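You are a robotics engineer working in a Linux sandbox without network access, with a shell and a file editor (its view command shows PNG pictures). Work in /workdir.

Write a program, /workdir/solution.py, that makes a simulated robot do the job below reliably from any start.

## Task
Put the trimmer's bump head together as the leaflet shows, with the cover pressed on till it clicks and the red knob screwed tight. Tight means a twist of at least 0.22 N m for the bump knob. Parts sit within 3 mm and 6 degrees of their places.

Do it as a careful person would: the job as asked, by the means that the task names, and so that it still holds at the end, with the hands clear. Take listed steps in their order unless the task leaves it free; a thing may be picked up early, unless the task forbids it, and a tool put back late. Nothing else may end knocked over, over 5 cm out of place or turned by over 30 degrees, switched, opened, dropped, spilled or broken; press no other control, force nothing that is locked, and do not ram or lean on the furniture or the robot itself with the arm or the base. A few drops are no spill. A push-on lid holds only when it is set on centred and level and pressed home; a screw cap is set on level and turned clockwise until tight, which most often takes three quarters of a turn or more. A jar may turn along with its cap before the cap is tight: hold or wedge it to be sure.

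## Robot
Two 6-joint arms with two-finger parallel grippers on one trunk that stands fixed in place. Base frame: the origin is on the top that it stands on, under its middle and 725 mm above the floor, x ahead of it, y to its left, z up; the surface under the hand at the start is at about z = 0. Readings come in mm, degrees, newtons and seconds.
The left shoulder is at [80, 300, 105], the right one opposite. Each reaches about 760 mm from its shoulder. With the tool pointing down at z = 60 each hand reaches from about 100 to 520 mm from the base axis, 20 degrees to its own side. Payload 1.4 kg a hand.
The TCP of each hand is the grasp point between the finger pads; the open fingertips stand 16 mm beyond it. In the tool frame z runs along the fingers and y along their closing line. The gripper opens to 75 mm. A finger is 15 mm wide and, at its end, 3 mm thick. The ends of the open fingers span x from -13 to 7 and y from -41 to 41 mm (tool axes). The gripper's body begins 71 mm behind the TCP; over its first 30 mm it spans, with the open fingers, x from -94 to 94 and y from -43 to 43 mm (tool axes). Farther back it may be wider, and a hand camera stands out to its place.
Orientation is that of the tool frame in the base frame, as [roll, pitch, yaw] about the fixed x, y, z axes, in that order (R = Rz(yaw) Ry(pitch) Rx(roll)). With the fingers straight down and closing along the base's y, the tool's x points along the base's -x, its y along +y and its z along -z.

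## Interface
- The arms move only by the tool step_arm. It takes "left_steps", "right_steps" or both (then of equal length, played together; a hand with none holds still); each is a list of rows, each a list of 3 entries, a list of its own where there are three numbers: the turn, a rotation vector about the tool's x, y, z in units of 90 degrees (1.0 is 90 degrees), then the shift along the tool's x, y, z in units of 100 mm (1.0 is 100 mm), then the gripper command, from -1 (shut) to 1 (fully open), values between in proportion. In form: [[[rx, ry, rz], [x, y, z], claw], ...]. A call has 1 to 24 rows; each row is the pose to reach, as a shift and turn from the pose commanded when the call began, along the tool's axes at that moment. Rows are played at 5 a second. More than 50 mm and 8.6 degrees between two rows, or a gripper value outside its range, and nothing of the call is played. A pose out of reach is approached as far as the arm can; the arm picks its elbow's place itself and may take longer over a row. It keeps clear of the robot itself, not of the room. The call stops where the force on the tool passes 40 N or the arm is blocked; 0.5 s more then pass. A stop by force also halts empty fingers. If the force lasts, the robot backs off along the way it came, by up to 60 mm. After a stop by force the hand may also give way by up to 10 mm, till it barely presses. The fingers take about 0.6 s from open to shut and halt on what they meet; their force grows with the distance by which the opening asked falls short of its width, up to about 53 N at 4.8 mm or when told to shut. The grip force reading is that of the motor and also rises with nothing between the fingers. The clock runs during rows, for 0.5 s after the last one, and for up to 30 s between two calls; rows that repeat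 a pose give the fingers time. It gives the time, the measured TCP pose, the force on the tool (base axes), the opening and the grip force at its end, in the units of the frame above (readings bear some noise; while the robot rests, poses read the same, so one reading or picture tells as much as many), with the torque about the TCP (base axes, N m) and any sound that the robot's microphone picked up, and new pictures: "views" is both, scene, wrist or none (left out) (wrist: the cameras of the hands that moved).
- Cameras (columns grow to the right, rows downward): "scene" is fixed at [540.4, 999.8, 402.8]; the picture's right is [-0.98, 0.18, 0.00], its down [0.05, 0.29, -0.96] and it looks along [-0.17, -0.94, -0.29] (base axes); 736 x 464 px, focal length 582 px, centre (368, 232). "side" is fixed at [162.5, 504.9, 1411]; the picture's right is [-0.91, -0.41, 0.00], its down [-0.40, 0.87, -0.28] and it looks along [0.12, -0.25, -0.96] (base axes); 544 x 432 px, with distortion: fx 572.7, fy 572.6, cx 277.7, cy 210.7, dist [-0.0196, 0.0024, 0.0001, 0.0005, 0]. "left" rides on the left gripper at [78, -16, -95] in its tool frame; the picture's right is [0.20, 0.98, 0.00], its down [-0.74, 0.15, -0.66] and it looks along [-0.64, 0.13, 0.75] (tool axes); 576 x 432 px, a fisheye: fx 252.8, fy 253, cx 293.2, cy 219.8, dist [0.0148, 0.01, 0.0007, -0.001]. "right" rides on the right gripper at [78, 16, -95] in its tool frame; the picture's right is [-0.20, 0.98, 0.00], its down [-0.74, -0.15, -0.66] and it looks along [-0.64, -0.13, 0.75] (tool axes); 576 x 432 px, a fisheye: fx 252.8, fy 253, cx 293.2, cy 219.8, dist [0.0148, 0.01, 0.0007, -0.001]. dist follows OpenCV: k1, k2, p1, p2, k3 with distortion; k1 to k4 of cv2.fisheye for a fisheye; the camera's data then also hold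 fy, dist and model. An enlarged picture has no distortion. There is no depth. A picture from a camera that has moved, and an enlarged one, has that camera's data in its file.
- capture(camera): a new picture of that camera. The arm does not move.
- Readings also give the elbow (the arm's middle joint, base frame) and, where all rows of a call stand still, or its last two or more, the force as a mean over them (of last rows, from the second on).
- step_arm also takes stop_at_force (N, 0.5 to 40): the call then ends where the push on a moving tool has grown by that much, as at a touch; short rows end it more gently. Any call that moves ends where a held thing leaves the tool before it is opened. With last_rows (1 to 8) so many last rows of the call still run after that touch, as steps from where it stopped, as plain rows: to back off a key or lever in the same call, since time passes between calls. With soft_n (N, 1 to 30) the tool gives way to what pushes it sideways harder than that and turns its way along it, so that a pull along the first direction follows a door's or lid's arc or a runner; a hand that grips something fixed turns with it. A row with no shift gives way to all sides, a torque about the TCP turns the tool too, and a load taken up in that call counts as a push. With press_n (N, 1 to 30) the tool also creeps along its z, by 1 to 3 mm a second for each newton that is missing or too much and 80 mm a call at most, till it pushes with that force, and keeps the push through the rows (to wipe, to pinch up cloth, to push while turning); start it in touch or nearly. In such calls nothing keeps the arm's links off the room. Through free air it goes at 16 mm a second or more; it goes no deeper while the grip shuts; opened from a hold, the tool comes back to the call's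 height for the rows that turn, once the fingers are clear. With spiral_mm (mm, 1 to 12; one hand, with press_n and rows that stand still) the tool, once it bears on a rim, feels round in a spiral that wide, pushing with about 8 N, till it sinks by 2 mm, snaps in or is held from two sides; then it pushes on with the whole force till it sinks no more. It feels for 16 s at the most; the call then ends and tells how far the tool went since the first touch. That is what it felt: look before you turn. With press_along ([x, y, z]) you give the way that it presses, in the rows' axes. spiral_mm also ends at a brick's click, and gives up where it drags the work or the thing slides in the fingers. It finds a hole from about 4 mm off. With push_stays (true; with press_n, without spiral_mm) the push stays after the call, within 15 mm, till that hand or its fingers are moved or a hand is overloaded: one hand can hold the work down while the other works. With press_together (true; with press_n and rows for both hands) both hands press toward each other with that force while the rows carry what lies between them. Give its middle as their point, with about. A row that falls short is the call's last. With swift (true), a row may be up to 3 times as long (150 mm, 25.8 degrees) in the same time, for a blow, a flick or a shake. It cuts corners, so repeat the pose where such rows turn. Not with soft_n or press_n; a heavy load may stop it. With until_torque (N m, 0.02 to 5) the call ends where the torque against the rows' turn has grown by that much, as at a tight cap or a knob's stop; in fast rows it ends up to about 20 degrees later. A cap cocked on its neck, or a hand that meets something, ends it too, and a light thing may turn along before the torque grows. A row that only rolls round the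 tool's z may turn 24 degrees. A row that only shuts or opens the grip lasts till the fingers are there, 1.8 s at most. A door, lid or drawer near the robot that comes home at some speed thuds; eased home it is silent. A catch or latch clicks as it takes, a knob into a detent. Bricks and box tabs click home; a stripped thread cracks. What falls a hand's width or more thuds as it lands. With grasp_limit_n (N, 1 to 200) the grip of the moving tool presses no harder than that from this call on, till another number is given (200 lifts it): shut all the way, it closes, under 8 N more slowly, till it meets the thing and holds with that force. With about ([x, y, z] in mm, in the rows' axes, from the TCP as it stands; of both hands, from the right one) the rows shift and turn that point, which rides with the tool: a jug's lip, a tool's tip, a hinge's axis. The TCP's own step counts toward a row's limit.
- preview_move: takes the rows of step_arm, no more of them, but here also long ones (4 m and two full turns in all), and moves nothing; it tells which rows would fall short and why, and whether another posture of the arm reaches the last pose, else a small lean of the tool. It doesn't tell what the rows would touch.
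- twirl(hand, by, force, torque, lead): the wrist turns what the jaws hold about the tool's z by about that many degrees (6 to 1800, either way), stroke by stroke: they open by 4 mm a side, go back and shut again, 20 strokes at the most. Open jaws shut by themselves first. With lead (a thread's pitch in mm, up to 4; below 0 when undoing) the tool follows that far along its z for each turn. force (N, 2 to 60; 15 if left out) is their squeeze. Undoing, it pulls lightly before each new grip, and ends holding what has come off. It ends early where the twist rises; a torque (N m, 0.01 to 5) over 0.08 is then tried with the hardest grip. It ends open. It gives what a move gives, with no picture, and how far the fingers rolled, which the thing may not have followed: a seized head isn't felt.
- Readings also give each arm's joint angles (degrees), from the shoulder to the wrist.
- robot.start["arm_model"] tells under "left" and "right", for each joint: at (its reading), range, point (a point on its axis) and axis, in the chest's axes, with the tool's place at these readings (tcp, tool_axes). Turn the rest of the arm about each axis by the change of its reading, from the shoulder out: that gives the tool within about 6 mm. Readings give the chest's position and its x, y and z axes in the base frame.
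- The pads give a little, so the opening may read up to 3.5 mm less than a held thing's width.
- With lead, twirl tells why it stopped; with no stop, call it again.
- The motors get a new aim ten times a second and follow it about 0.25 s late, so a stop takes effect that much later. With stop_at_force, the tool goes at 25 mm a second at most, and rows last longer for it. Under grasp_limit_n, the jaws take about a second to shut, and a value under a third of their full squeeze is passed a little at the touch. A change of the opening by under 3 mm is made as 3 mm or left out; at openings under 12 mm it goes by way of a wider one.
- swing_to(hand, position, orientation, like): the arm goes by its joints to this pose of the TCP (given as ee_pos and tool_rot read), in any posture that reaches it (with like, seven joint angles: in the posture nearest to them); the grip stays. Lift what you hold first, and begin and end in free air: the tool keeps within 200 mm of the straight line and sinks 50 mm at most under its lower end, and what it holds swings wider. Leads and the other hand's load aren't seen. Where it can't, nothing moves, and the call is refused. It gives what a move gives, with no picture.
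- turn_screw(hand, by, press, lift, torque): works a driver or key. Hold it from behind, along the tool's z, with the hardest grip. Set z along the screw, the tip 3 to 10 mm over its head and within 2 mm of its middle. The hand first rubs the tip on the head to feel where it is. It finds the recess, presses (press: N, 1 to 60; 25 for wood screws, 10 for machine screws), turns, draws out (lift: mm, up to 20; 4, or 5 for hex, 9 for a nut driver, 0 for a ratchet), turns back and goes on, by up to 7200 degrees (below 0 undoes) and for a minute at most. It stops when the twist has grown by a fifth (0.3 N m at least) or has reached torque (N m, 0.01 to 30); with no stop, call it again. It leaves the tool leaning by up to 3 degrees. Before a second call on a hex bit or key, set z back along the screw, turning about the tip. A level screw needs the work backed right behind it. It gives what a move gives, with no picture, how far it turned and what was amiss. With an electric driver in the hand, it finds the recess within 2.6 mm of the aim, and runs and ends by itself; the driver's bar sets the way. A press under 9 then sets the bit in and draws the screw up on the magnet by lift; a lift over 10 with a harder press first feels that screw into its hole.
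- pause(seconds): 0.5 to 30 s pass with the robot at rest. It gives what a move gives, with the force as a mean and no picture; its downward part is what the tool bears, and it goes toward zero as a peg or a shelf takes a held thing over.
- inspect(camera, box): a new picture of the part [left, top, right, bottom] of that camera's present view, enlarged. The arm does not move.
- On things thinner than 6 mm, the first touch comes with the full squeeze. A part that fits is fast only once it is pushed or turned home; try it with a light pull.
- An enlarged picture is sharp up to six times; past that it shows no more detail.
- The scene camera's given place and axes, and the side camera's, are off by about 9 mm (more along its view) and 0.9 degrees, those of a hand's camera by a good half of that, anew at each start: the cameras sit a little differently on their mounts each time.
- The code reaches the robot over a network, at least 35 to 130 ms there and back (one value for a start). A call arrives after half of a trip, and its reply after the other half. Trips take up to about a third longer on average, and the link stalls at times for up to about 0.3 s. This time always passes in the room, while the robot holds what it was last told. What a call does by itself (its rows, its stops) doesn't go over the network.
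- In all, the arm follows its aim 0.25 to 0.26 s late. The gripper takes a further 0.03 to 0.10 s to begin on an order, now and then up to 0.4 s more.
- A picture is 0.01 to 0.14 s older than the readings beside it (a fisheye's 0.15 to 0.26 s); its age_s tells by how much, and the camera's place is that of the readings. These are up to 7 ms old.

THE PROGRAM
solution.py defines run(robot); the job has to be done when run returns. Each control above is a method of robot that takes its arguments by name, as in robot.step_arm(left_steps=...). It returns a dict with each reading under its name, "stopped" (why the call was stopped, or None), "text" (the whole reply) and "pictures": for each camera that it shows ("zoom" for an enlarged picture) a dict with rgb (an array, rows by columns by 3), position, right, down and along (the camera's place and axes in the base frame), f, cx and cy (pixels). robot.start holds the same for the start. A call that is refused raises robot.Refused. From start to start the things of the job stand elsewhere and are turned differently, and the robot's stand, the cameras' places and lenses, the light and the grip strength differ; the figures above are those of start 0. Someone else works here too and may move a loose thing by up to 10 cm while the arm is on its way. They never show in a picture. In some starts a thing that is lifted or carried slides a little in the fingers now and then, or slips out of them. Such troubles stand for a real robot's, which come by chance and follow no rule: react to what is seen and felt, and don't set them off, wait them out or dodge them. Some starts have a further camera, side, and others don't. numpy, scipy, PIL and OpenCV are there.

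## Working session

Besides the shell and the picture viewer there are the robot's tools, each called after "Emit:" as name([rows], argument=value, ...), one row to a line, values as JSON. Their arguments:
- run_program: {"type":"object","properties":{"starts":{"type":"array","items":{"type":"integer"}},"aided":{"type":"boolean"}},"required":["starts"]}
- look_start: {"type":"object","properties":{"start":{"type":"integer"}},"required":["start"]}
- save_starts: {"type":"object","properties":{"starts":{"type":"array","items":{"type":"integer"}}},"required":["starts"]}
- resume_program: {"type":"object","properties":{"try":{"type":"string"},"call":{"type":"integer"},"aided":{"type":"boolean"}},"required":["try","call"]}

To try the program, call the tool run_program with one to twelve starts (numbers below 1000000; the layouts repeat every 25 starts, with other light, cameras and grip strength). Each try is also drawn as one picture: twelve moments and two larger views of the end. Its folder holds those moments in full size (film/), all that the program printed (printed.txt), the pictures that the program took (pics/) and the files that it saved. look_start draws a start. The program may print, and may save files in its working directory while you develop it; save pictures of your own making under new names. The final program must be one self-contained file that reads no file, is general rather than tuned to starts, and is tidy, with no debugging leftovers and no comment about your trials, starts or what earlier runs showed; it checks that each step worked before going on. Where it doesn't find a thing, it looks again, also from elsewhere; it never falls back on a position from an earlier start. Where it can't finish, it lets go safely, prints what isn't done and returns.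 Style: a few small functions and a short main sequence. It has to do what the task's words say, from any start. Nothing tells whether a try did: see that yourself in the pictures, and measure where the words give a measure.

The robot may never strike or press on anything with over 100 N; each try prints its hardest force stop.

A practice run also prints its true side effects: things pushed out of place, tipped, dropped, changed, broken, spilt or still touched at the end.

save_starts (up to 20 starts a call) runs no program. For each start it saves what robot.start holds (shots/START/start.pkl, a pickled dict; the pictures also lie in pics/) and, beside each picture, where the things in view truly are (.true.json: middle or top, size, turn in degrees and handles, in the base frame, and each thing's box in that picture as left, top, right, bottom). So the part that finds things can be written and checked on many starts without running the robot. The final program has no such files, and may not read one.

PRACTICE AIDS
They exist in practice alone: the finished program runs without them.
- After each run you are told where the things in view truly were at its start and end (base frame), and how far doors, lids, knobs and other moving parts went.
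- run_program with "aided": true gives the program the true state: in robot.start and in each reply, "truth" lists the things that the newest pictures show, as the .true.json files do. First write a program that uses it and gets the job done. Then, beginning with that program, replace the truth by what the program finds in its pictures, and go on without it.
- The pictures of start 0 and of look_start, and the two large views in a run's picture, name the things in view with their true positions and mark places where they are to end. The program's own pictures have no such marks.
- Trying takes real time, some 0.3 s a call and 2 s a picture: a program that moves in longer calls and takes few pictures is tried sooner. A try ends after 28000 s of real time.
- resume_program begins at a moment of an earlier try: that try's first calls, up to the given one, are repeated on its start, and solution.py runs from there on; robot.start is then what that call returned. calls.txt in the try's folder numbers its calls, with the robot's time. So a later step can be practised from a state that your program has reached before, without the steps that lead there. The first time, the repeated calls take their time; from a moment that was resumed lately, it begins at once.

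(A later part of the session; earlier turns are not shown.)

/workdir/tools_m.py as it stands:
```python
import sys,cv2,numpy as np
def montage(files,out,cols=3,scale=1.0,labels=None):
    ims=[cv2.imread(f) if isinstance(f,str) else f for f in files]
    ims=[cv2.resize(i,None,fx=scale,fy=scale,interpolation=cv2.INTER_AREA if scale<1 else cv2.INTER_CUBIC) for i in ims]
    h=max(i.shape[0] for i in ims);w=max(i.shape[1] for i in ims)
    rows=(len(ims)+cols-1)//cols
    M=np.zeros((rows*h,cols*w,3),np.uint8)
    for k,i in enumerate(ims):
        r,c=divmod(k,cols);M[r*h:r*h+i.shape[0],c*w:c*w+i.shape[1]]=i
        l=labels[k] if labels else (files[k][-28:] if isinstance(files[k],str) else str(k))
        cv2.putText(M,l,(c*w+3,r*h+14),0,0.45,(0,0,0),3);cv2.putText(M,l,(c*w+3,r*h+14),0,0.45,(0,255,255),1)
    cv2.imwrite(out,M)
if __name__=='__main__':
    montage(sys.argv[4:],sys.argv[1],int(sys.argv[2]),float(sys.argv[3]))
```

```bash
cd /workdir; cat > kin.py <<'E'
import numpy as np, pickle
from scipy.spatial.transform import Rotation as Rot
def rv(v): return Rot.from_rotvec(v).as_matrix()
class Kin:
    def __init__(s,start,side):
        m=start['arm_model'][side]; idx=[0,1,3,4,5,6]
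        s.at=np.array(m['at'])[idx]; s.rng=np.array(m['range'])[idx]
        s.pt=np.array(m['point'])[idx]+np.array(start['chest position']); s.ax=np.array(m['axis'])[idx]
        s.ax/=np.linalg.norm(s.ax,axis=1)[:,None]
        s.tcp=np.array(m['tcp'])+np.array(start['chest position']); s.R=Rot.from_matrix(np.array(m['tool_axes']).T).as_matrix()
    def fk(s,q,jac=False):
        R=np.eye(3);t=np.zeros(3);A=[];P=[]
        for i in range(6):
            A.append(R@s.ax[i]);P.append(R@s.pt[i]+t)
            Ri=rv(s.ax[i]*np.radians(q[i]-s.at[i]))
            t=R@(s.pt[i]-Ri@s.pt[i])+t;R=R@Ri
        p=R@s.tcp+t;Rt=R@s.R
        if jac:
            A=np.array(A);P=np.array(P)
            return p,Rt,np.vstack([np.cross(A,p-P).T,A.T]),P
        return p,Rt
    def ik(s,p,R,q0=None):
        q=(s.at if q0 is None else q0).copy()
        for it in range(80):
            pp,RR,J,_=s.fk(q,True)
            e=np.r_[p-pp,200*Rot.from_matrix(R@RR.T).as_rotvec()]
            if np.linalg.norm(e)<0.01: break
            J[3:]*=200
            d=np.degrees(np.linalg.solve(J.T@J+10*np.eye(6),J.T@e)); d*=min(1,20/np.abs(d).max())
            q=np.clip(q+d,s.rng[:,0],s.rng[:,1])
        return q,np.linalg.norm(e)
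if __name__=='__main__':
    st=pickle.load(open('shots/0/start.pkl','rb'))
    k=Kin(st,'left')
    print(k.fk(np.array([0.4,26.2,67.5,87.6,89.7,0.5])))
    p,R,J,P=k.fk(np.array([0,0,90,90,90,0.]),True);print(p,R.round(2),P.round(1),J[3:].T.round(2))
    for tilt in (0,10,20,30,45,60):
        print('tilt',tilt)
        R=rv([0,-np.radians(tilt),0])@np.diag([-1,1,-1.])
        for r in range(100,720,40):
            ok=[];q=None
            for z in range(0,400,10):
                q,e=k.ik(np.array([60+r,300,z]),R,q)
                if e<0.1: ok.append(z)
            if ok: print('  ',r,min(ok),max(ok),end=';')
        print()
E
python3 kin.py
```

```text
(array([395.56118907, 296.44249293, 146.92757546]), array([[-0.99973555, -0.00184193, -0.02292246],
       [-0.00172834,  0.99998613, -0.00497451],
       [ 0.02293131, -0.00493358, -0.99972487]]))
[281.08048478 300.03811719 188.94117391] [[-1.  0. -0.]
 [ 0.  1.  0.]
 [ 0.  0. -1.]] [[ 60.1 300.   64.3]
 [ 80.1 300.  105.2]
 [ 80.1 300.  369.3]
 [325.1 300.  429.2]
 [364.6 300.  355.2]
 [325.1 300.  319.9]] [[ 0.  0. -1.]
 [-0.  1.  0.]
 [-0.  1.  0.]
 [-0.  1.  0.]
 [ 1.  0. -0.]
 [ 0. -0.  1.]]
tilt 0
   100 0 150;   140 0 160;   180 0 170;   220 0 180;   260 0 170;   300 0 160;   340 0 150;   380 0 120;   420 0 90;   460 0 30;
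tilt 10
   100 0 160;   140 0 190;   180 0 200;   220 0 210;   260 0 210;   300 0 210;   340 0 200;   380 0 180;   420 0 150;   460 0 110;   500 0 40;
tilt 20
   100 0 190;   140 0 220;   180 0 240;   220 0 250;   260 0 260;   300 0 260;   340 0 250;   380 0 230;   420 0 210;   460 0 180;   500 0 130;   540 0 50;
tilt 30
   100 0 220;   140 0 260;   180 0 280;   220 0 290;   260 0 300;   300 0 300;   340 0 300;   380 0 290;   420 0 270;   460 0 240;   500 0 200;   540 0 140;   580 0 70;
tilt 45
   100 70 290;   140 0 320;   180 0 350;   220 0 360;   260 0 370;   300 0 370;   340 0 370;   380 0 360;   420 0 340;   460 0 320;   500 0 290;   540 0 250;   580 0 200;   620 0 130;   660 0 20;
tilt 60
   100 230 370;   140 120 390;   180 50 390;   220 40 390;   260 20 390;   300 0 390;   340 0 390;   380 0 390;   420 0 390;   460 0 390;   500 0 370;   540 0 340;   580 0 300;   620 0 250;   660 0 190;   700 0 90;
```

```bash
cd /workdir; python3 tools_m.py tmp/m1.png 4 0.85 shots/{1,2,7,10,11,13,14,16,17,18,22,23}/pics/000_side.png
```

```text
(no output)
```

View /workdir/tmp/m1.png

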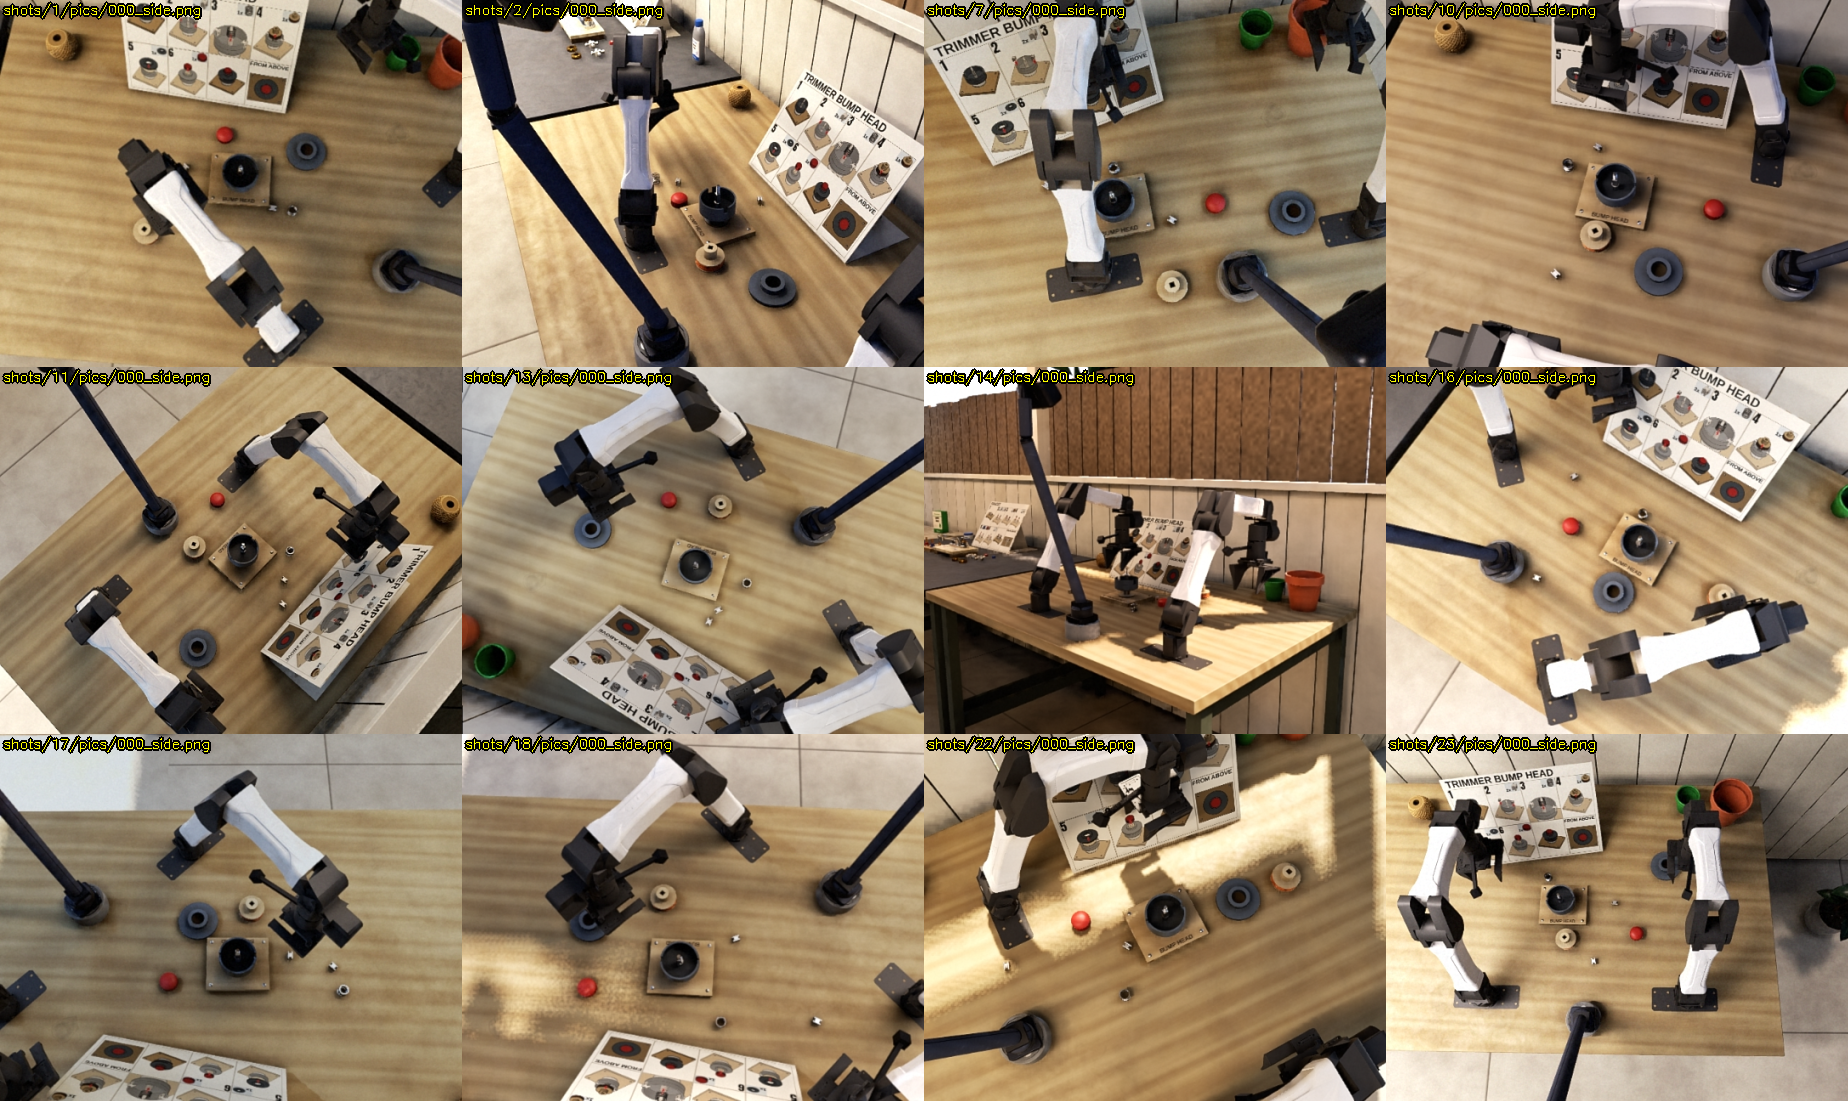

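```bash
cd /workdir; cat > solution.py <<'E'
import numpy as np, json, time, os, sys, pickle
from scipy.spatial.transform import Rotation as Rot
def rv(v): return Rot.from_rotvec(v).as_matrix()
def lg(R): return Rot.from_matrix(R).as_rotvec()
DOWN=np.diag([-1.,1,-1])
def pose(yaw,tilt=0): return rv([0,0,np.radians(yaw)])@rv([0,-np.radians(tilt),0])@DOWN
class Arm:
    def __init__(s,robot,side):
        s.robot=robot;s.side=side;s.r=robot.start;s.grip=1
        s.cp,s.cR=s.read()
    def read(s):
        return np.array(s.r[s.side+'_ee_pos']),Rot.from_euler('xyz',s.r[s.side+'_tool_rot'],degrees=True).as_matrix()
    def cmd(s,p,R,hold=1,step=25,**kw):
        dp=s.cR.T@(p-s.cp);dr=lg(s.cR.T@R)
        n=max(1,int(np.ceil(max(np.linalg.norm(dp)/step,np.degrees(np.linalg.norm(dr))/7))))
        rows=[[list(dr*k/n/(np.pi/2)),list(dp*k/n/100),s.grip] for k in list(range(1,n+1))+[n]*hold]
        s.r=s.robot.step_arm(**{s.side+'_steps':rows},**kw)
        s.cp,s.cR=p.copy(),R.copy()
        a,b=s.read()
        print('cmd',p.round(1),'read',a,'d',(a-p).round(1),'dR',np.degrees(lg(b@R.T)).round(1),'F',s.r[s.side+'_contact_force'],s.r[s.side+'_joint angles'],s.r['stopped'],[k for k in s.r if 'reach' in k])
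def run(robot):
    print(os.getcwd(),os.listdir('.'),os.path.exists('/workdir/kin.py'),sys.path)
    a=Arm(robot,'left')
    a.cp=np.array([400,300,120.]);a.cR=DOWN.copy()
    a.cmd(np.array([330,280,140.]),pose(0))
    a.cmd(np.array([330,280,140.]),pose(0))
    for ax in range(3):
        for d in [1]*6+[-1]*8:
            p=a.cp.copy();p[ax]+=d;a.cmd(p,a.cR,hold=0)
    for d in [1]*4+[-1]*5: a.cmd(a.cp,rv([0,0,np.radians(d)])@a.cR,hold=0)
    for d in [1]*4+[-1]*5: a.cmd(a.cp,rv([np.radians(d),0,0])@a.cR,hold=0)
    for d in [-1]*4+[1]*5: a.cmd(a.cp,rv([0,np.radians(d),0])@a.cR,hold=0)
    a.cmd(np.array([380,190,150.]),pose(-30,10),views='wrist')
    robot.inspect(camera='left',box=[170,0,410,240])
    a.cmd(np.array([420,140,150.]),pose(-35,15),views='wrist')
    robot.inspect(camera='left',box=[170,0,410,240])
    a.cmd(np.array([250,300,150.]),pose(0,0),views='both')
    robot.inspect(camera='scene',box=[325,245,445,345])
E
```

```text
(no output)
```

Emit:
run_program(starts=[0])

```text
start 0: the program ran to its end; ended at 66 s after 77 calls; force stops 0; side effects: none; picture: runs/006_start0/film.png
truly, at the start (base frame, mm): line eyelet middle [529.0, 420.0, 8.0], turned -40.0 degrees; line eyelet middle [438.0, 375.0, 8.0], turned -25.0 degrees; coil spring middle [562.0, 150.0, 12.0], turned 115.0 degrees; line spool middle [160.0, 114.0, 24.0], turned -54.0 degrees; spool cover middle [128.0, -91.0, 11.0], turned -47.0 degrees; bump knob middle [282.0, 44.0, 13.0], turned 31.0 degrees; flower pot middle [346.0, -375.0, 37.0], turned -135.0 degrees; flower pot middle [233.0, -445.0, 60.0], turned -135.0 degrees; leaflet middle [687.0, 37.0, 133.0], turned -137.0 degrees
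truly, at the end (base frame, mm): line eyelet middle [529.0, 420.0, 8.0], turned -40.0 degrees; line eyelet middle [438.0, 375.0, 8.0], turned -25.0 degrees; coil spring middle [562.0, 150.0, 12.0], turned 115.0 degrees; line spool middle [160.0, 114.0, 24.0], turned -54.0 degrees; spool cover middle [128.0, -91.0, 11.0], turned -47.0 degrees; bump knob middle [282.0, 44.0, 13.0], turned 31.0 degrees; flower pot middle [346.0, -375.0, 37.0], turned -135.0 degrees; flower pot middle [233.0, -445.0, 60.0], turned -135.0 degrees; leaflet middle [687.0, 37.0, 133.0], turned -137.0 degrees
  0.1] F [-1.6, -0.9, -1.1] [6.2, 9.9, 0.0, 92.6, 79.6, 92.6, 5.3] None []
cmd [328. 278. 138.] read [324.1 275.1 132.2] d [-3.9 -2.9 -5.8] dR [0.1 1.8 0.3] F [-0.5, 0.3, -0.1] [5.8, 9.9, 0.0, 92.6, 79.5, 91.9, 5.0] None []
cmd [328. 278. 138.] read [324.5 275.1 132.2] d [-3.5 -2.9 -5.8] dR [0.  1.8 0.1] F [4.5, -2.1, 2.1] [5.2, 9.9, 0.0, 92.5, 79.4, 90.8, 4.3] None []
cmd [328. 278. 138.] read [324.4 274.2 132.2] d [-3.6 -3.8 -5.8] dR [0.1 1.9 0.1] F [4.9, -2.3, 1.9] [4.9, 9.9, 0.0, 92.5, 79.5, 90.0, 4.0] None []
cmd [328. 278. 138.] read [324.6 274.3 132.5] d [-3.4 -3.7 -5.5] dR [0.2 1.9 0.3] F [-0.6, 0.2, 0.0] [4.4, 9.8, 0.0, 92.5, 79.4, 89.0, 3.6] None []
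cmd [328. 278. 138.] read [325.1 274.5 131.9] d [-2.9 -3.5 -6.1] dR [-0.1  2.   0.4] F [2.5, -1.2, -0.1] [4.2, 9.2, 0.0, 93.3, 78.5, 88.8, 3.6] None []
cmd [328. 278. 138.] read [324.6 274.5 132.8] d [-3.4 -3.5 -5.2] dR [-0.3  1.9  0.2] F [4.3, -0.3, 1.5] [4.1, 8.0, 0.0, 94.3, 77.6, 88.7, 3.4] None []
cmd [328. 278. 138.] read [324.5 274.8 131.8] d [-3.5 -3.2 -6.2] dR [-0.3  1.9  0.2] F [3.6, -1.2, 1.6] [4.1, 7.1, 0.0, 95.3, 76.4, 88.8, 3.3] None []
cmd [328. 278. 138.] read [324.9 275.1 132.5] d [-3.1 -2.9 -5.5] dR [-0.1  2.   0.3] F [6.6, -1.0, 1.6] [4.1, 6.3, 0.0, 95.9, 75.7, 89.0, 3.4] None []
cmd [328. 278. 138.] read [324.  275.3 132.2] d [-4.  -2.7 -5.8] dR [-0.1  1.4  0.2] F [-4.2, -0.1, -2.7] [4.2, 6.5, 0.0, 95.8, 76.0, 89.0, 3.3] None []
cmd [328. 278. 138.] read [323.8 275.  131.8] d [-4.2 -3.  -6.2] dR [-0.3  1.3  0.2] F [-2.2, -0.5, -0.5] [4.1, 7.3, 0.0, 95.1, 76.8, 88.7, 3.3] None []
cmd [328. 278. 138.] read [324.3 274.3 132.8] d [-3.7 -3.7 -5.2] dR [-0.3  1.6 -0. ] F [-5.5, 0.4, -3.6] [4.2, 8.6, 0.0, 93.7, 78.2, 88.7, 3.3] None []
cmd [328. 278. 138.] read [324.1 274.8 132.5] d [-3.9 -3.2 -5.5] dR [-0.3  1.4  0.1] F [-0.9, -1.1, -1.4] [4.1, 9.3, 0.0, 93.1, 78.9, 88.7, 3.2] None []
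cmd [328. 278. 138.] read [323.6 274.2 132.7] d [-4.4 -3.8 -5.3] dR [-0.3  1.6  0. ] F [-6.4, 0.4, -3.3] [4.2, 10.2, 0.0, 92.2, 80.1, 88.6, 3.2] None []
cmd [380. 190. 150.] read [374.9 188.1 144.1] d [-5.1 -1.9 -5.9] dR [-0.1  1.8  0.5] F [-2.0, 0.7, -0.1] [19.6, 15.8, 0.0, 81.3, 74.6, 87.6, -9.5] None []
cmd [420. 140. 150.] read [416.5 138.3 143.2] d [-3.5 -1.7 -6.8] dR [-0.3  1.6  0.4] F [3.4, -1.6, 2.5] [24.0, 24.5, 0.0, 69.7, 72.5, 86.3, -10.1] None []
cmd [250. 300. 150.] read [248.4 294.6 146.3] d [-1.6 -5.4 -3.7] dR [-0.3  1.6 -0.1] F [4.9, -1.4, 2.3] [1.1, -7.0, 0.0, 106.7, 81.9, 89.6, 1.0] None []
```

```bash
cd /workdir; d=$(ls -d runs/* | tail -1); cat $d/printed.txt | cut -c1-170; ls $d/pics/*.png; python3 tools_m.py tmp/m1.png 3 1 $(ls $d/pics/*.png | grep -v 000_)
```

```text
cmd [330. 280. 140.] read [328.1 278.3 133.3] d [-1.9 -1.7 -6.7] dR [-0.2  1.7  0. ] F [0.0, 0.4, 0.6] [3.8, 10.4, 0.0, 91.6, 79.7, 89.7, 3.8] None []
cmd [330. 280. 140.] read [328.1 278.3 133.2] d [-1.9 -1.7 -6.8] dR [-0.2  1.7  0. ] F [0.9, -0.2, 0.0] [3.8, 10.4, 0.0, 91.6, 79.6, 89.7, 3.8] None []
cmd [331. 280. 140.] read [328.2 277.7 133.2] d [-2.8 -2.3 -6.8] dR [-0.2  1.7  0. ] F [-0.1, 0.3, 0.0] [3.9, 10.5, 0.0, 91.6, 79.6, 89.7, 3.9] None []
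cmd [332. 280. 140.] read [328.1 277.6 133.3] d [-3.9 -2.4 -6.7] dR [-0.2  1.7  0. ] F [-1.5, 0.3, -0.9] [3.9, 10.5, 0.0, 91.6, 79.7, 89.7, 3.9] None []
cmd [333. 280. 140.] read [328.9 277.9 133.9] d [-4.1 -2.1 -6.1] dR [-0.2  1.6  0. ] F [-1.6, -0.1, -0.7] [3.9, 10.5, 0.0, 91.4, 79.7, 89.7, 3.9] None []
cmd [334. 280. 140.] read [330.2 277.5 134. ] d [-3.8 -2.5 -6. ] dR [-0.2  1.7  0. ] F [-1.9, 0.3, -1.5] [3.9, 10.8, 0.0, 91.0, 79.8, 89.7, 3.9] None []
cmd [335. 280. 140.] read [330.3 277.5 134. ] d [-4.7 -2.5 -6. ] dR [-0.2  1.6  0. ] F [-1.3, 0.3, -0.9] [3.9, 10.8, 0.0, 91.0, 79.8, 89.7, 3.9] None []
cmd [336. 280. 140.] read [332.2 277.6 134. ] d [-3.8 -2.4 -6. ] dR [-0.2  1.6  0. ] F [-2.1, -0.5, -1.4] [3.9, 11.3, 0.0, 90.5, 79.8, 89.7, 3.9] None []
cmd [335. 280. 140.] read [331.7 277.7 134.2] d [-3.3 -2.3 -5.8] dR [-0.2  1.7  0. ] F [0.3, -0.6, 0.7] [3.9, 11.2, 0.0, 90.5, 79.9, 89.7, 3.9] None []
cmd [334. 280. 140.] read [331.6 277.3 134. ] d [-2.4 -2.7 -6. ] dR [-0.2  1.7  0. ] F [0.5, 1.1, 0.1] [3.9, 11.2, 0.0, 90.5, 80.0, 89.7, 3.9] None []
cmd [333. 280. 140.] read [330.6 277.5 134.1] d [-2.4 -2.5 -5.9] dR [-0.2  1.8  0. ] F [2.8, -0.1, 2.1] [3.9, 11.1, 0.0, 90.7, 80.0, 89.7, 3.9] None []
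cmd [332. 280. 140.] read [330.  277.  133.7] d [-2.  -3.  -6.3] dR [-0.2  1.9  0. ] F [3.5, 0.6, 1.3] [4.0, 11.0, 0.0, 90.8, 80.0, 89.7, 4.0] None []
cmd [331. 280. 140.] read [328.8 277.5 133.7] d [-2.2 -2.5 -6.3] dR [-0.2  1.9  0. ] F [1.7, 1.5, 0.7] [3.9, 10.8, 0.0, 91.1, 80.0, 89.7, 4.0] None []
cmd [330. 280. 140.] read [327.3 277.7 134.1] d [-2.7 -2.3 -5.9] dR [-0.2  1.9  0. ] F [1.5, 0.1, 1.3] [3.9, 10.5, 0.0, 91.4, 80.0, 89.7, 4.0] None []
cmd [329. 280. 140.] read [325.9 277.6 133.6] d [-3.1 -2.4 -6.4] dR [-0.2  1.9  0. ] F [1.5, 1.0, 0.0] [4.0, 10.1, 0.0, 92.0, 79.8, 89.7, 4.0] None []
cmd [328. 280. 140.] read [325.6 277.6 134. ] d [-2.4 -2.4 -6. ] dR [-0.2  1.8  0. ] F [1.7, 0.3, 0.9] [4.0, 10.0, 0.0, 92.0, 79.8, 89.7, 4.0] None []
cmd [328. 281. 140.] read [325.6 278.1 134. ] d [-2.4 -2.9 -6. ] dR [-0.2  1.9  0.1] F [2.1, 1.2, -0.1] [3.9, 10.0, 0.0, 92.0, 79.8, 89.7, 3.9] None []
cmd [328. 282. 140.] read [325.5 278.4 134. ] d [-2.5 -3.6 -6. ] dR [-0.2  1.9  0.1] F [1.8, -1.1, 0.7] [3.8, 10.0, 0.0, 92.0, 79.8, 89.7, 3.9] None []
cmd [328. 283. 140.] read [325.5 278.9 133.9] d [-2.5 -4.1 -6.1] dR [-0.2  1.9  0.2] F [0.7, -0.3, 0.0] [3.7, 10.0, 0.0, 92.0, 79.8, 89.7, 3.9] None []
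cmd [328. 284. 140.] read [325.1 279.8 133.5] d [-2.9 -4.2 -6.5] dR [-0.2  1.9  0.2] F [0.3, 0.3, 0.0] [3.5, 10.0, 0.0, 92.1, 79.8, 89.7, 3.7] None []
cmd [328. 285. 140.] read [325.3 280.8 133.9] d [-2.7 -4.2 -6.1] dR [-0.2  1.9  0.2] F [5.2, -1.2, 2.2] [3.3, 9.9, 0.0, 92.2, 79.7, 89.7, 3.5] None []
cmd [328. 286. 140.] read [325.3 282.2 133.6] d [-2.7 -3.8 -6.4] dR [-0.2  1.9  0.3] F [1.2, -0.6, 0.1] [3.1, 10.0, 0.0, 92.1, 79.8, 89.7, 3.3] None []
cmd [328. 285. 140.] read [325.2 281.9 133.6] d [-2.8 -3.1 -6.4] dR [-0.2  1.9  0.2] F [2.2, -0.8, -0.1] [3.2, 9.9, 0.0, 92.2, 79.8, 89.7, 3.4] None []
cmd [328. 284. 140.] read [325.3 281.2 133.7] d [-2.7 -2.8 -6.3] dR [-0.2  1.9  0.1] F [1.9, -0.3, 1.4] [3.3, 9.9, 0.0, 92.2, 79.8, 89.7, 3.4] None []
cmd [328. 283. 140.] read [325.1 280.5 133.4] d [-2.9 -2.5 -6.6] dR [-0.2  1.9  0. ] F [2.1, 0.9, 1.4] [3.4, 9.9, 0.0, 92.2, 79.8, 89.7, 3.5] None []
cmd [328. 282. 140.] read [325.3 279.5 133.6] d [-2.7 -2.5 -6.4] dR [-0.2  1.9  0. ] F [0.8, 0.5, -0.7] [3.6, 10.0, 0.0, 92.1, 79.8, 89.7, 3.6] None []
cmd [328. 281. 140.] read [325.1 278.6 133.6] d [-2.9 -2.4 -6.4] dR [-0.2  1.9  0. ] F [1.1, 0.4, -0.1] [3.8, 10.0, 0.0, 92.2, 79.8, 89.7, 3.8] None []
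cmd [328. 280. 140.] read [325.2 277.6 133.8] d [-2.8 -2.4 -6.2] dR [-0.2  1.9  0. ] F [0.5, -0.1, 0.7] [4.0, 9.9, 0.0, 92.2, 79.8, 89.7, 3.9] None []
cmd [328. 279. 140.] read [325.1 276.7 133.4] d [-2.9 -2.3 -6.6] dR [-0.2  1.9  0. ] F [0.1, -0.3, -0.6] [4.1, 9.9, 0.0, 92.2, 79.8, 89.7, 4.1] None []
cmd [328. 278. 140.] read [324.9 275.9 133.6] d [-3.1 -2.1 -6.4] dR [-0.2  1.9  0. ] F [1.4, 0.5, -0.8] [4.3, 9.9, 0.0, 92.2, 79.8, 89.7, 4.3] None []
cmd [328. 278. 141.] read [324.5 276.1 133.8] d [-3.5 -1.9 -7.2] dR [-0.2  2.   0. ] F [-0.9, -0.5, -1.0] [4.3, 10.0, 0.0, 92.1, 79.9, 89.7, 4.2] None []
cmd [328. 278. 142.] read [324.2 275.9 134.7] d [-3.8 -2.1 -7.3] dR [-0.2  2.   0. ] F [-0.7, 1.2, -1.1] [4.3, 9.9, 0.0, 92.0, 80.1, 89.7, 4.2] None []
cmd [328. 278. 143.] read [325.  275.9 135.9] d [-3.  -2.1 -7.1] dR [-0.2  1.9  0. ] F [-5.8, 0.8, -3.4] [4.3, 10.0, 0.0, 91.6, 80.3, 89.7, 4.2] None []
cmd [328. 278. 144.] read [325.1 275.8 137.7] d [-2.9 -2.2 -6.3] dR [-0.2  1.9  0. ] F [-0.6, 0.2, -0.8] [4.3, 10.0, 0.0, 91.2, 80.7, 89.7, 4.2] None []
cmd [328. 278. 145.] read [324.6 275.9 138.1] d [-3.4 -2.1 -6.9] dR [-0.2  2.   0. ] F [-0.2, 0.0, -0.9] [4.3, 10.0, 0.0, 91.2, 80.8, 89.7, 4.2] None []
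cmd [328. 278. 146.] read [324.4 275.9 138.9] d [-3.6 -2.1 -7.1] dR [-0.2  1.9 -0.1] F [-1.8, 0.3, -2.1] [4.3, 10.0, 0.0, 90.9, 81.0, 89.7, 4.3] None []
cmd [328. 278. 145.] read [324.6 276.  138.8] d [-3.4 -2.  -6.2] dR [-0.2  1.8  0. ] F [0.4, 0.7, 0.2] [4.3, 9.9, 0.0, 91.0, 80.9, 89.7, 4.2] None []
cmd [328. 278. 144.] read [324.8 276.  138.7] d [-3.2 -2.  -5.3] dR [-0.2  1.8  0. ] F [1.9, 0.2, 0.7] [4.3, 9.9, 0.0, 91.0, 80.9, 89.7, 4.2] None []
cmd [328. 278. 143.] read [325.2 275.9 138.1] d [-2.8 -2.1 -4.9] dR [-0.2  1.8  0. ] F [1.0, 0.7, 0.0] [4.3, 9.9, 0.0, 91.1, 80.7, 89.7, 4.3] None []
cmd [328. 278. 142.] read [325.2 275.9 137.3] d [-2.8 -2.1 -4.7] dR [-0.2  1.8  0. ] F [1.8, 0.7, 1.2] [4.3, 9.9, 0.0, 91.3, 80.6, 89.7, 4.3] None []
cmd [328. 278. 141.] read [325.2 275.6 136.2] d [-2.8 -2.4 -4.8] dR [-0.2  1.8 -0.1] F [2.2, 0.3, 0.4] [4.3, 9.9, 0.0, 91.5, 80.3, 89.7, 4.3] None []
cmd [328. 278. 140.] read [325.4 275.7 134.9] d [-2.6 -2.3 -5.1] dR [-0.2  1.8 -0.1] F [2.5, 1.1, 1.2] [4.3, 9.9, 0.0, 91.9, 80.0, 89.7, 4.3] None []
cmd [328. 278. 139.] read [325.3 275.6 134.2] d [-2.7 -2.4 -4.8] dR [-0.2  1.8 -0.1] F [0.7, 0.1, 0.7] [4.3, 9.9, 0.0, 92.0, 79.9, 89.7, 4.3] None []
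cmd [328. 278. 138.] read [324.5 275.8 132.8] d [-3.5 -2.2 -5.2] dR [-0.2  1.9  0. ] F [3.6, -0.5, 1.9] [4.3, 9.9, 0.0, 92.4, 79.5, 89.7, 4.2] None []
cmd [328. 278. 138.] read [324.4 275.5 132.8] d [-3.6 -2.5 -5.2] dR [-0.2  1.9 -0.2] F [0.1, 0.5, 0.0] [4.3, 9.9, 0.0, 92.4, 79.6, 89.7, 5.0] None []
cmd [328. 278. 138.] read [324.7 275.3 132.5] d [-3.3 -2.7 -5.5] dR [-0.3  1.6 -0.2] F [5.4, 0.3, 3.2] [4.1, 9.6, 0.0, 92.7, 79.2, 89.6, 5.9] None []
cmd [328. 278. 138.] read [324.8 274.5 132.4] d [-3.2 -3.5 -5.6] dR [-0.2  1.7 -0.4] F [-0.1, 0.5, -0.5] [4.2, 9.7, 0.0, 92.7, 79.3, 89.7, 6.8] None []
cmd [328. 278. 138.] read [324.9 274.4 132.4] d [-3.1 -3.6 -5.6] dR [-0.2  1.7 -0.4] F [-0.3, 0.1, -0.1] [4.0, 9.7, 0.0, 92.7, 79.3, 89.6, 7.6] None []
cmd [328. 278. 138.] read [324.9 274.2 132.4] d [-3.1 -3.8 -5.6] dR [-0.2  1.7  0.3] F [0.4, 0.3, -0.4] [4.1, 9.7, 0.0, 92.7, 79.3, 89.7, 7.4] None []
cmd [328. 278. 138.] read [324.8 274.2 132.4] d [-3.2 -3.8 -5.6] dR [-0.2  1.7  0.6] F [-0.5, 0.3, -0.5] [4.2, 9.7, 0.0, 92.7, 79.3, 89.7, 6.8] None []
cmd [328. 278. 138.] read [324.8 274.9 132.4] d [-3.2 -3.1 -5.6] dR [-0.1  1.7  0.6] F [0.5, 0.1, -0.1] [4.2, 9.7, 0.0, 92.7, 79.3, 89.7, 5.9] None []
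cmd [328. 278. 138.] read [324.7 274.8 132.4] d [-3.3 -3.2 -5.6] dR [-0.2  1.7  0.5] F [0.0, -0.6, 0.5] [4.4, 9.7, 0.0, 92.7, 79.3, 89.7, 4.9] None []
cmd [328. 278. 138.] read [324.9 275.4 132.6] d [-3.1 -2.6 -5.4] dR [-0.2  1.7  0.4] F [-1.0, -0.5, 0.1] [4.5, 9.7, 0.0, 92.7, 79.3, 89.7, 3.9] None []
cmd [328. 278. 138.] read [324.9 275.1 132.5] d [-3.1 -2.9 -5.5] dR [-0.5  1.6  0. ] F [-1.2, 0.9, -1.0] [5.0, 9.7, 0.0, 92.7, 79.3, 90.4, 4.0] None []
cmd [328. 278. 138.] read [324.1 275.1 132.2] d [-3.9 -2.9 -5.8] dR [-0.7  1.9  0. ] F [-1.4, 0.1, -0.8] [5.4, 9.9, 0.0, 92.6, 79.6, 91.1, 4.4] None []
cmd [328. 278. 138.] read [324.3 274.8 132.2] d [-3.7 -3.2 -5.8] dR [-0.5  1.7 -0.2] F [1.2, 0.4, 1.1] [6.2, 9.8, 0.0, 92.6, 79.5, 92.4, 5.0] None []
cmd [328. 278. 138.] read [324.4 274.4 132.3] d [-3.6 -3.6 -5.7] dR [-0.6  1.5 -0.1] F [0.7, 0.8, 0.3] [6.7, 9.8, 0.0, 92.6, 79.5, 93.2, 5.6] None []
cmd [328. 278. 138.] read [324.3 274.8 132.3] d [-3.7 -3.2 -5.7] dR [-0.2  1.7  0.1] F [-1.6, -0.9, -1.1] [6.2, 9.9, 0.0, 92.6, 79.6, 92.6, 5.3] None []
cmd [328. 278. 138.] read [324.1 275.1 132.2] d [-3.9 -2.9 -5.8] dR [0.1 1.8 0.3] F [-0.5, 0.3, -0.1] [5.8, 9.9, 0.0, 92.6, 79.5, 91.9, 5.0] None []
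cmd [328. 278. 138.] read [324.5 275.1 132.2] d [-3.5 -2.9 -5.8] dR [0.  1.8 0.1] F [4.5, -2.1, 2.1] [5.2, 9.9, 0.0, 92.5, 79.4, 90.8, 4.3] None []
cmd [328. 278. 138.] read [324.4 274.2 132.2] d [-3.6 -3.8 -5.8] dR [0.1 1.9 0.1] F [4.9, -2.3, 1.9] [4.9, 9.9, 0.0, 92.5, 79.5, 90.0, 4.0] None []
cmd [328. 278. 138.] read [324.6 274.3 132.5] d [-3.4 -3.7 -5.5] dR [0.2 1.9 0.3] F [-0.6, 0.2, 0.0] [4.4, 9.8, 0.0, 92.5, 79.4, 89.0, 3.6] None []
cmd [328. 278. 138.] read [325.1 274.5 131.9] d [-2.9 -3.5 -6.1] dR [-0.1  2.   0.4] F [2.5, -1.2, -0.1] [4.2, 9.2, 0.0, 93.3, 78.5, 88.8, 3.6] None []
cmd [328. 278. 138.] read [324.6 274.5 132.8] d [-3.4 -3.5 -5.2] dR [-0.3  1.9  0.2] F [4.3, -0.3, 1.5] [4.1, 8.0, 0.0, 94.3, 77.6, 88.7, 3.4] None []
cmd [328. 278. 138.] read [324.5 274.8 131.8] d [-3.5 -3.2 -6.2] dR [-0.3  1.9  0.2] F [3.6, -1.2, 1.6] [4.1, 7.1, 0.0, 95.3, 76.4, 88.8, 3.3] None []
cmd [328. 278. 138.] read [324.9 275.1 132.5] d [-3.1 -2.9 -5.5] dR [-0.1  2.   0.3] F [6.6, -1.0, 1.6] [4.1, 6.3, 0.0, 95.9, 75.7, 89.0, 3.4] None []
cmd [328. 278. 138.] read [324.  275.3 132.2] d [-4.  -2.7 -5.8] dR [-0.1  1.4  0.2] F [-4.2, -0.1, -2.7] [4.2, 6.5, 0.0, 95.8, 76.0, 89.0, 3.3] None []
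cmd [328. 278. 138.] read [323.8 275.  131.8] d [-4.2 -3.  -6.2] dR [-0.3  1.3  0.2] F [-2.2, -0.5, -0.5] [4.1, 7.3, 0.0, 95.1, 76.8, 88.7, 3.3] None []
cmd [328. 278. 138.] read [324.3 274.3 132.8] d [-3.7 -3.7 -5.2] dR [-0.3  1.6 -0. ] F [-5.5, 0.4, -3.6] [4.2, 8.6, 0.0, 93.7, 78.2, 88.7, 3.3] None []
cmd [328. 278. 138.] read [324.1 274.8 132.5] d [-3.9 -3.2 -5.5] dR [-0.3  1.4  0.1] F [-0.9, -1.1, -1.4] [4.1, 9.3, 0.0, 93.1, 78.9, 88.7, 3.2] None []
cmd [328. 278. 138.] read [323.6 274.2 132.7] d [-4.4 -3.8 -5.3] dR [-0.3  1.6  0. ] F [-6.4, 0.4, -3.3] [4.2, 10.2, 0.0, 92.2, 80.1, 88.6, 3.2] None []
cmd [380. 190. 150.] read [374.9 188.1 144.1] d [-5.1 -1.9 -5.9] dR [-0.1  1.8  0.5] F [-2.0, 0.7, -0.1] [19.6, 15.8, 0.0, 81.3, 74.6, 87.6, -9.5] None []
cmd [420. 140. 150.] read [416.5 138.3 143.2] d [-3.5 -1.7 -6.8] dR [-0.3  1.6  0.4] F [3.4, -1.6, 2.5] [24.0, 24.5, 0.0, 69.7, 72.5, 86.3, -10.1] None []
cmd [250. 300. 150.] read [248.4 294.6 146.3] d [-1.6 -5.4 -3.7] dR [-0.3  1.6 -0.1] F [4.9, -1.4, 2.3] [1.1, -7.0, 0.0, 106.7, 81.9, 89.6, 1.0] None []
runs/006_start0/pics/000_left.png
runs/006_start0/pics/000_right.png
runs/006_start0/pics/000_scene.png
runs/006_start0/pics/000_side.png
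runs/006_start0/pics/082_left.png
runs/006_start0/pics/084_zoom.png
runs/006_start0/pics/085_left.png
runs/006_start0/pics/086_zoom.png
runs/006_start0/pics/087_left.png
runs/006_start0/pics/087_scene.png
runs/006_start0/pics/088_zoom.png
```

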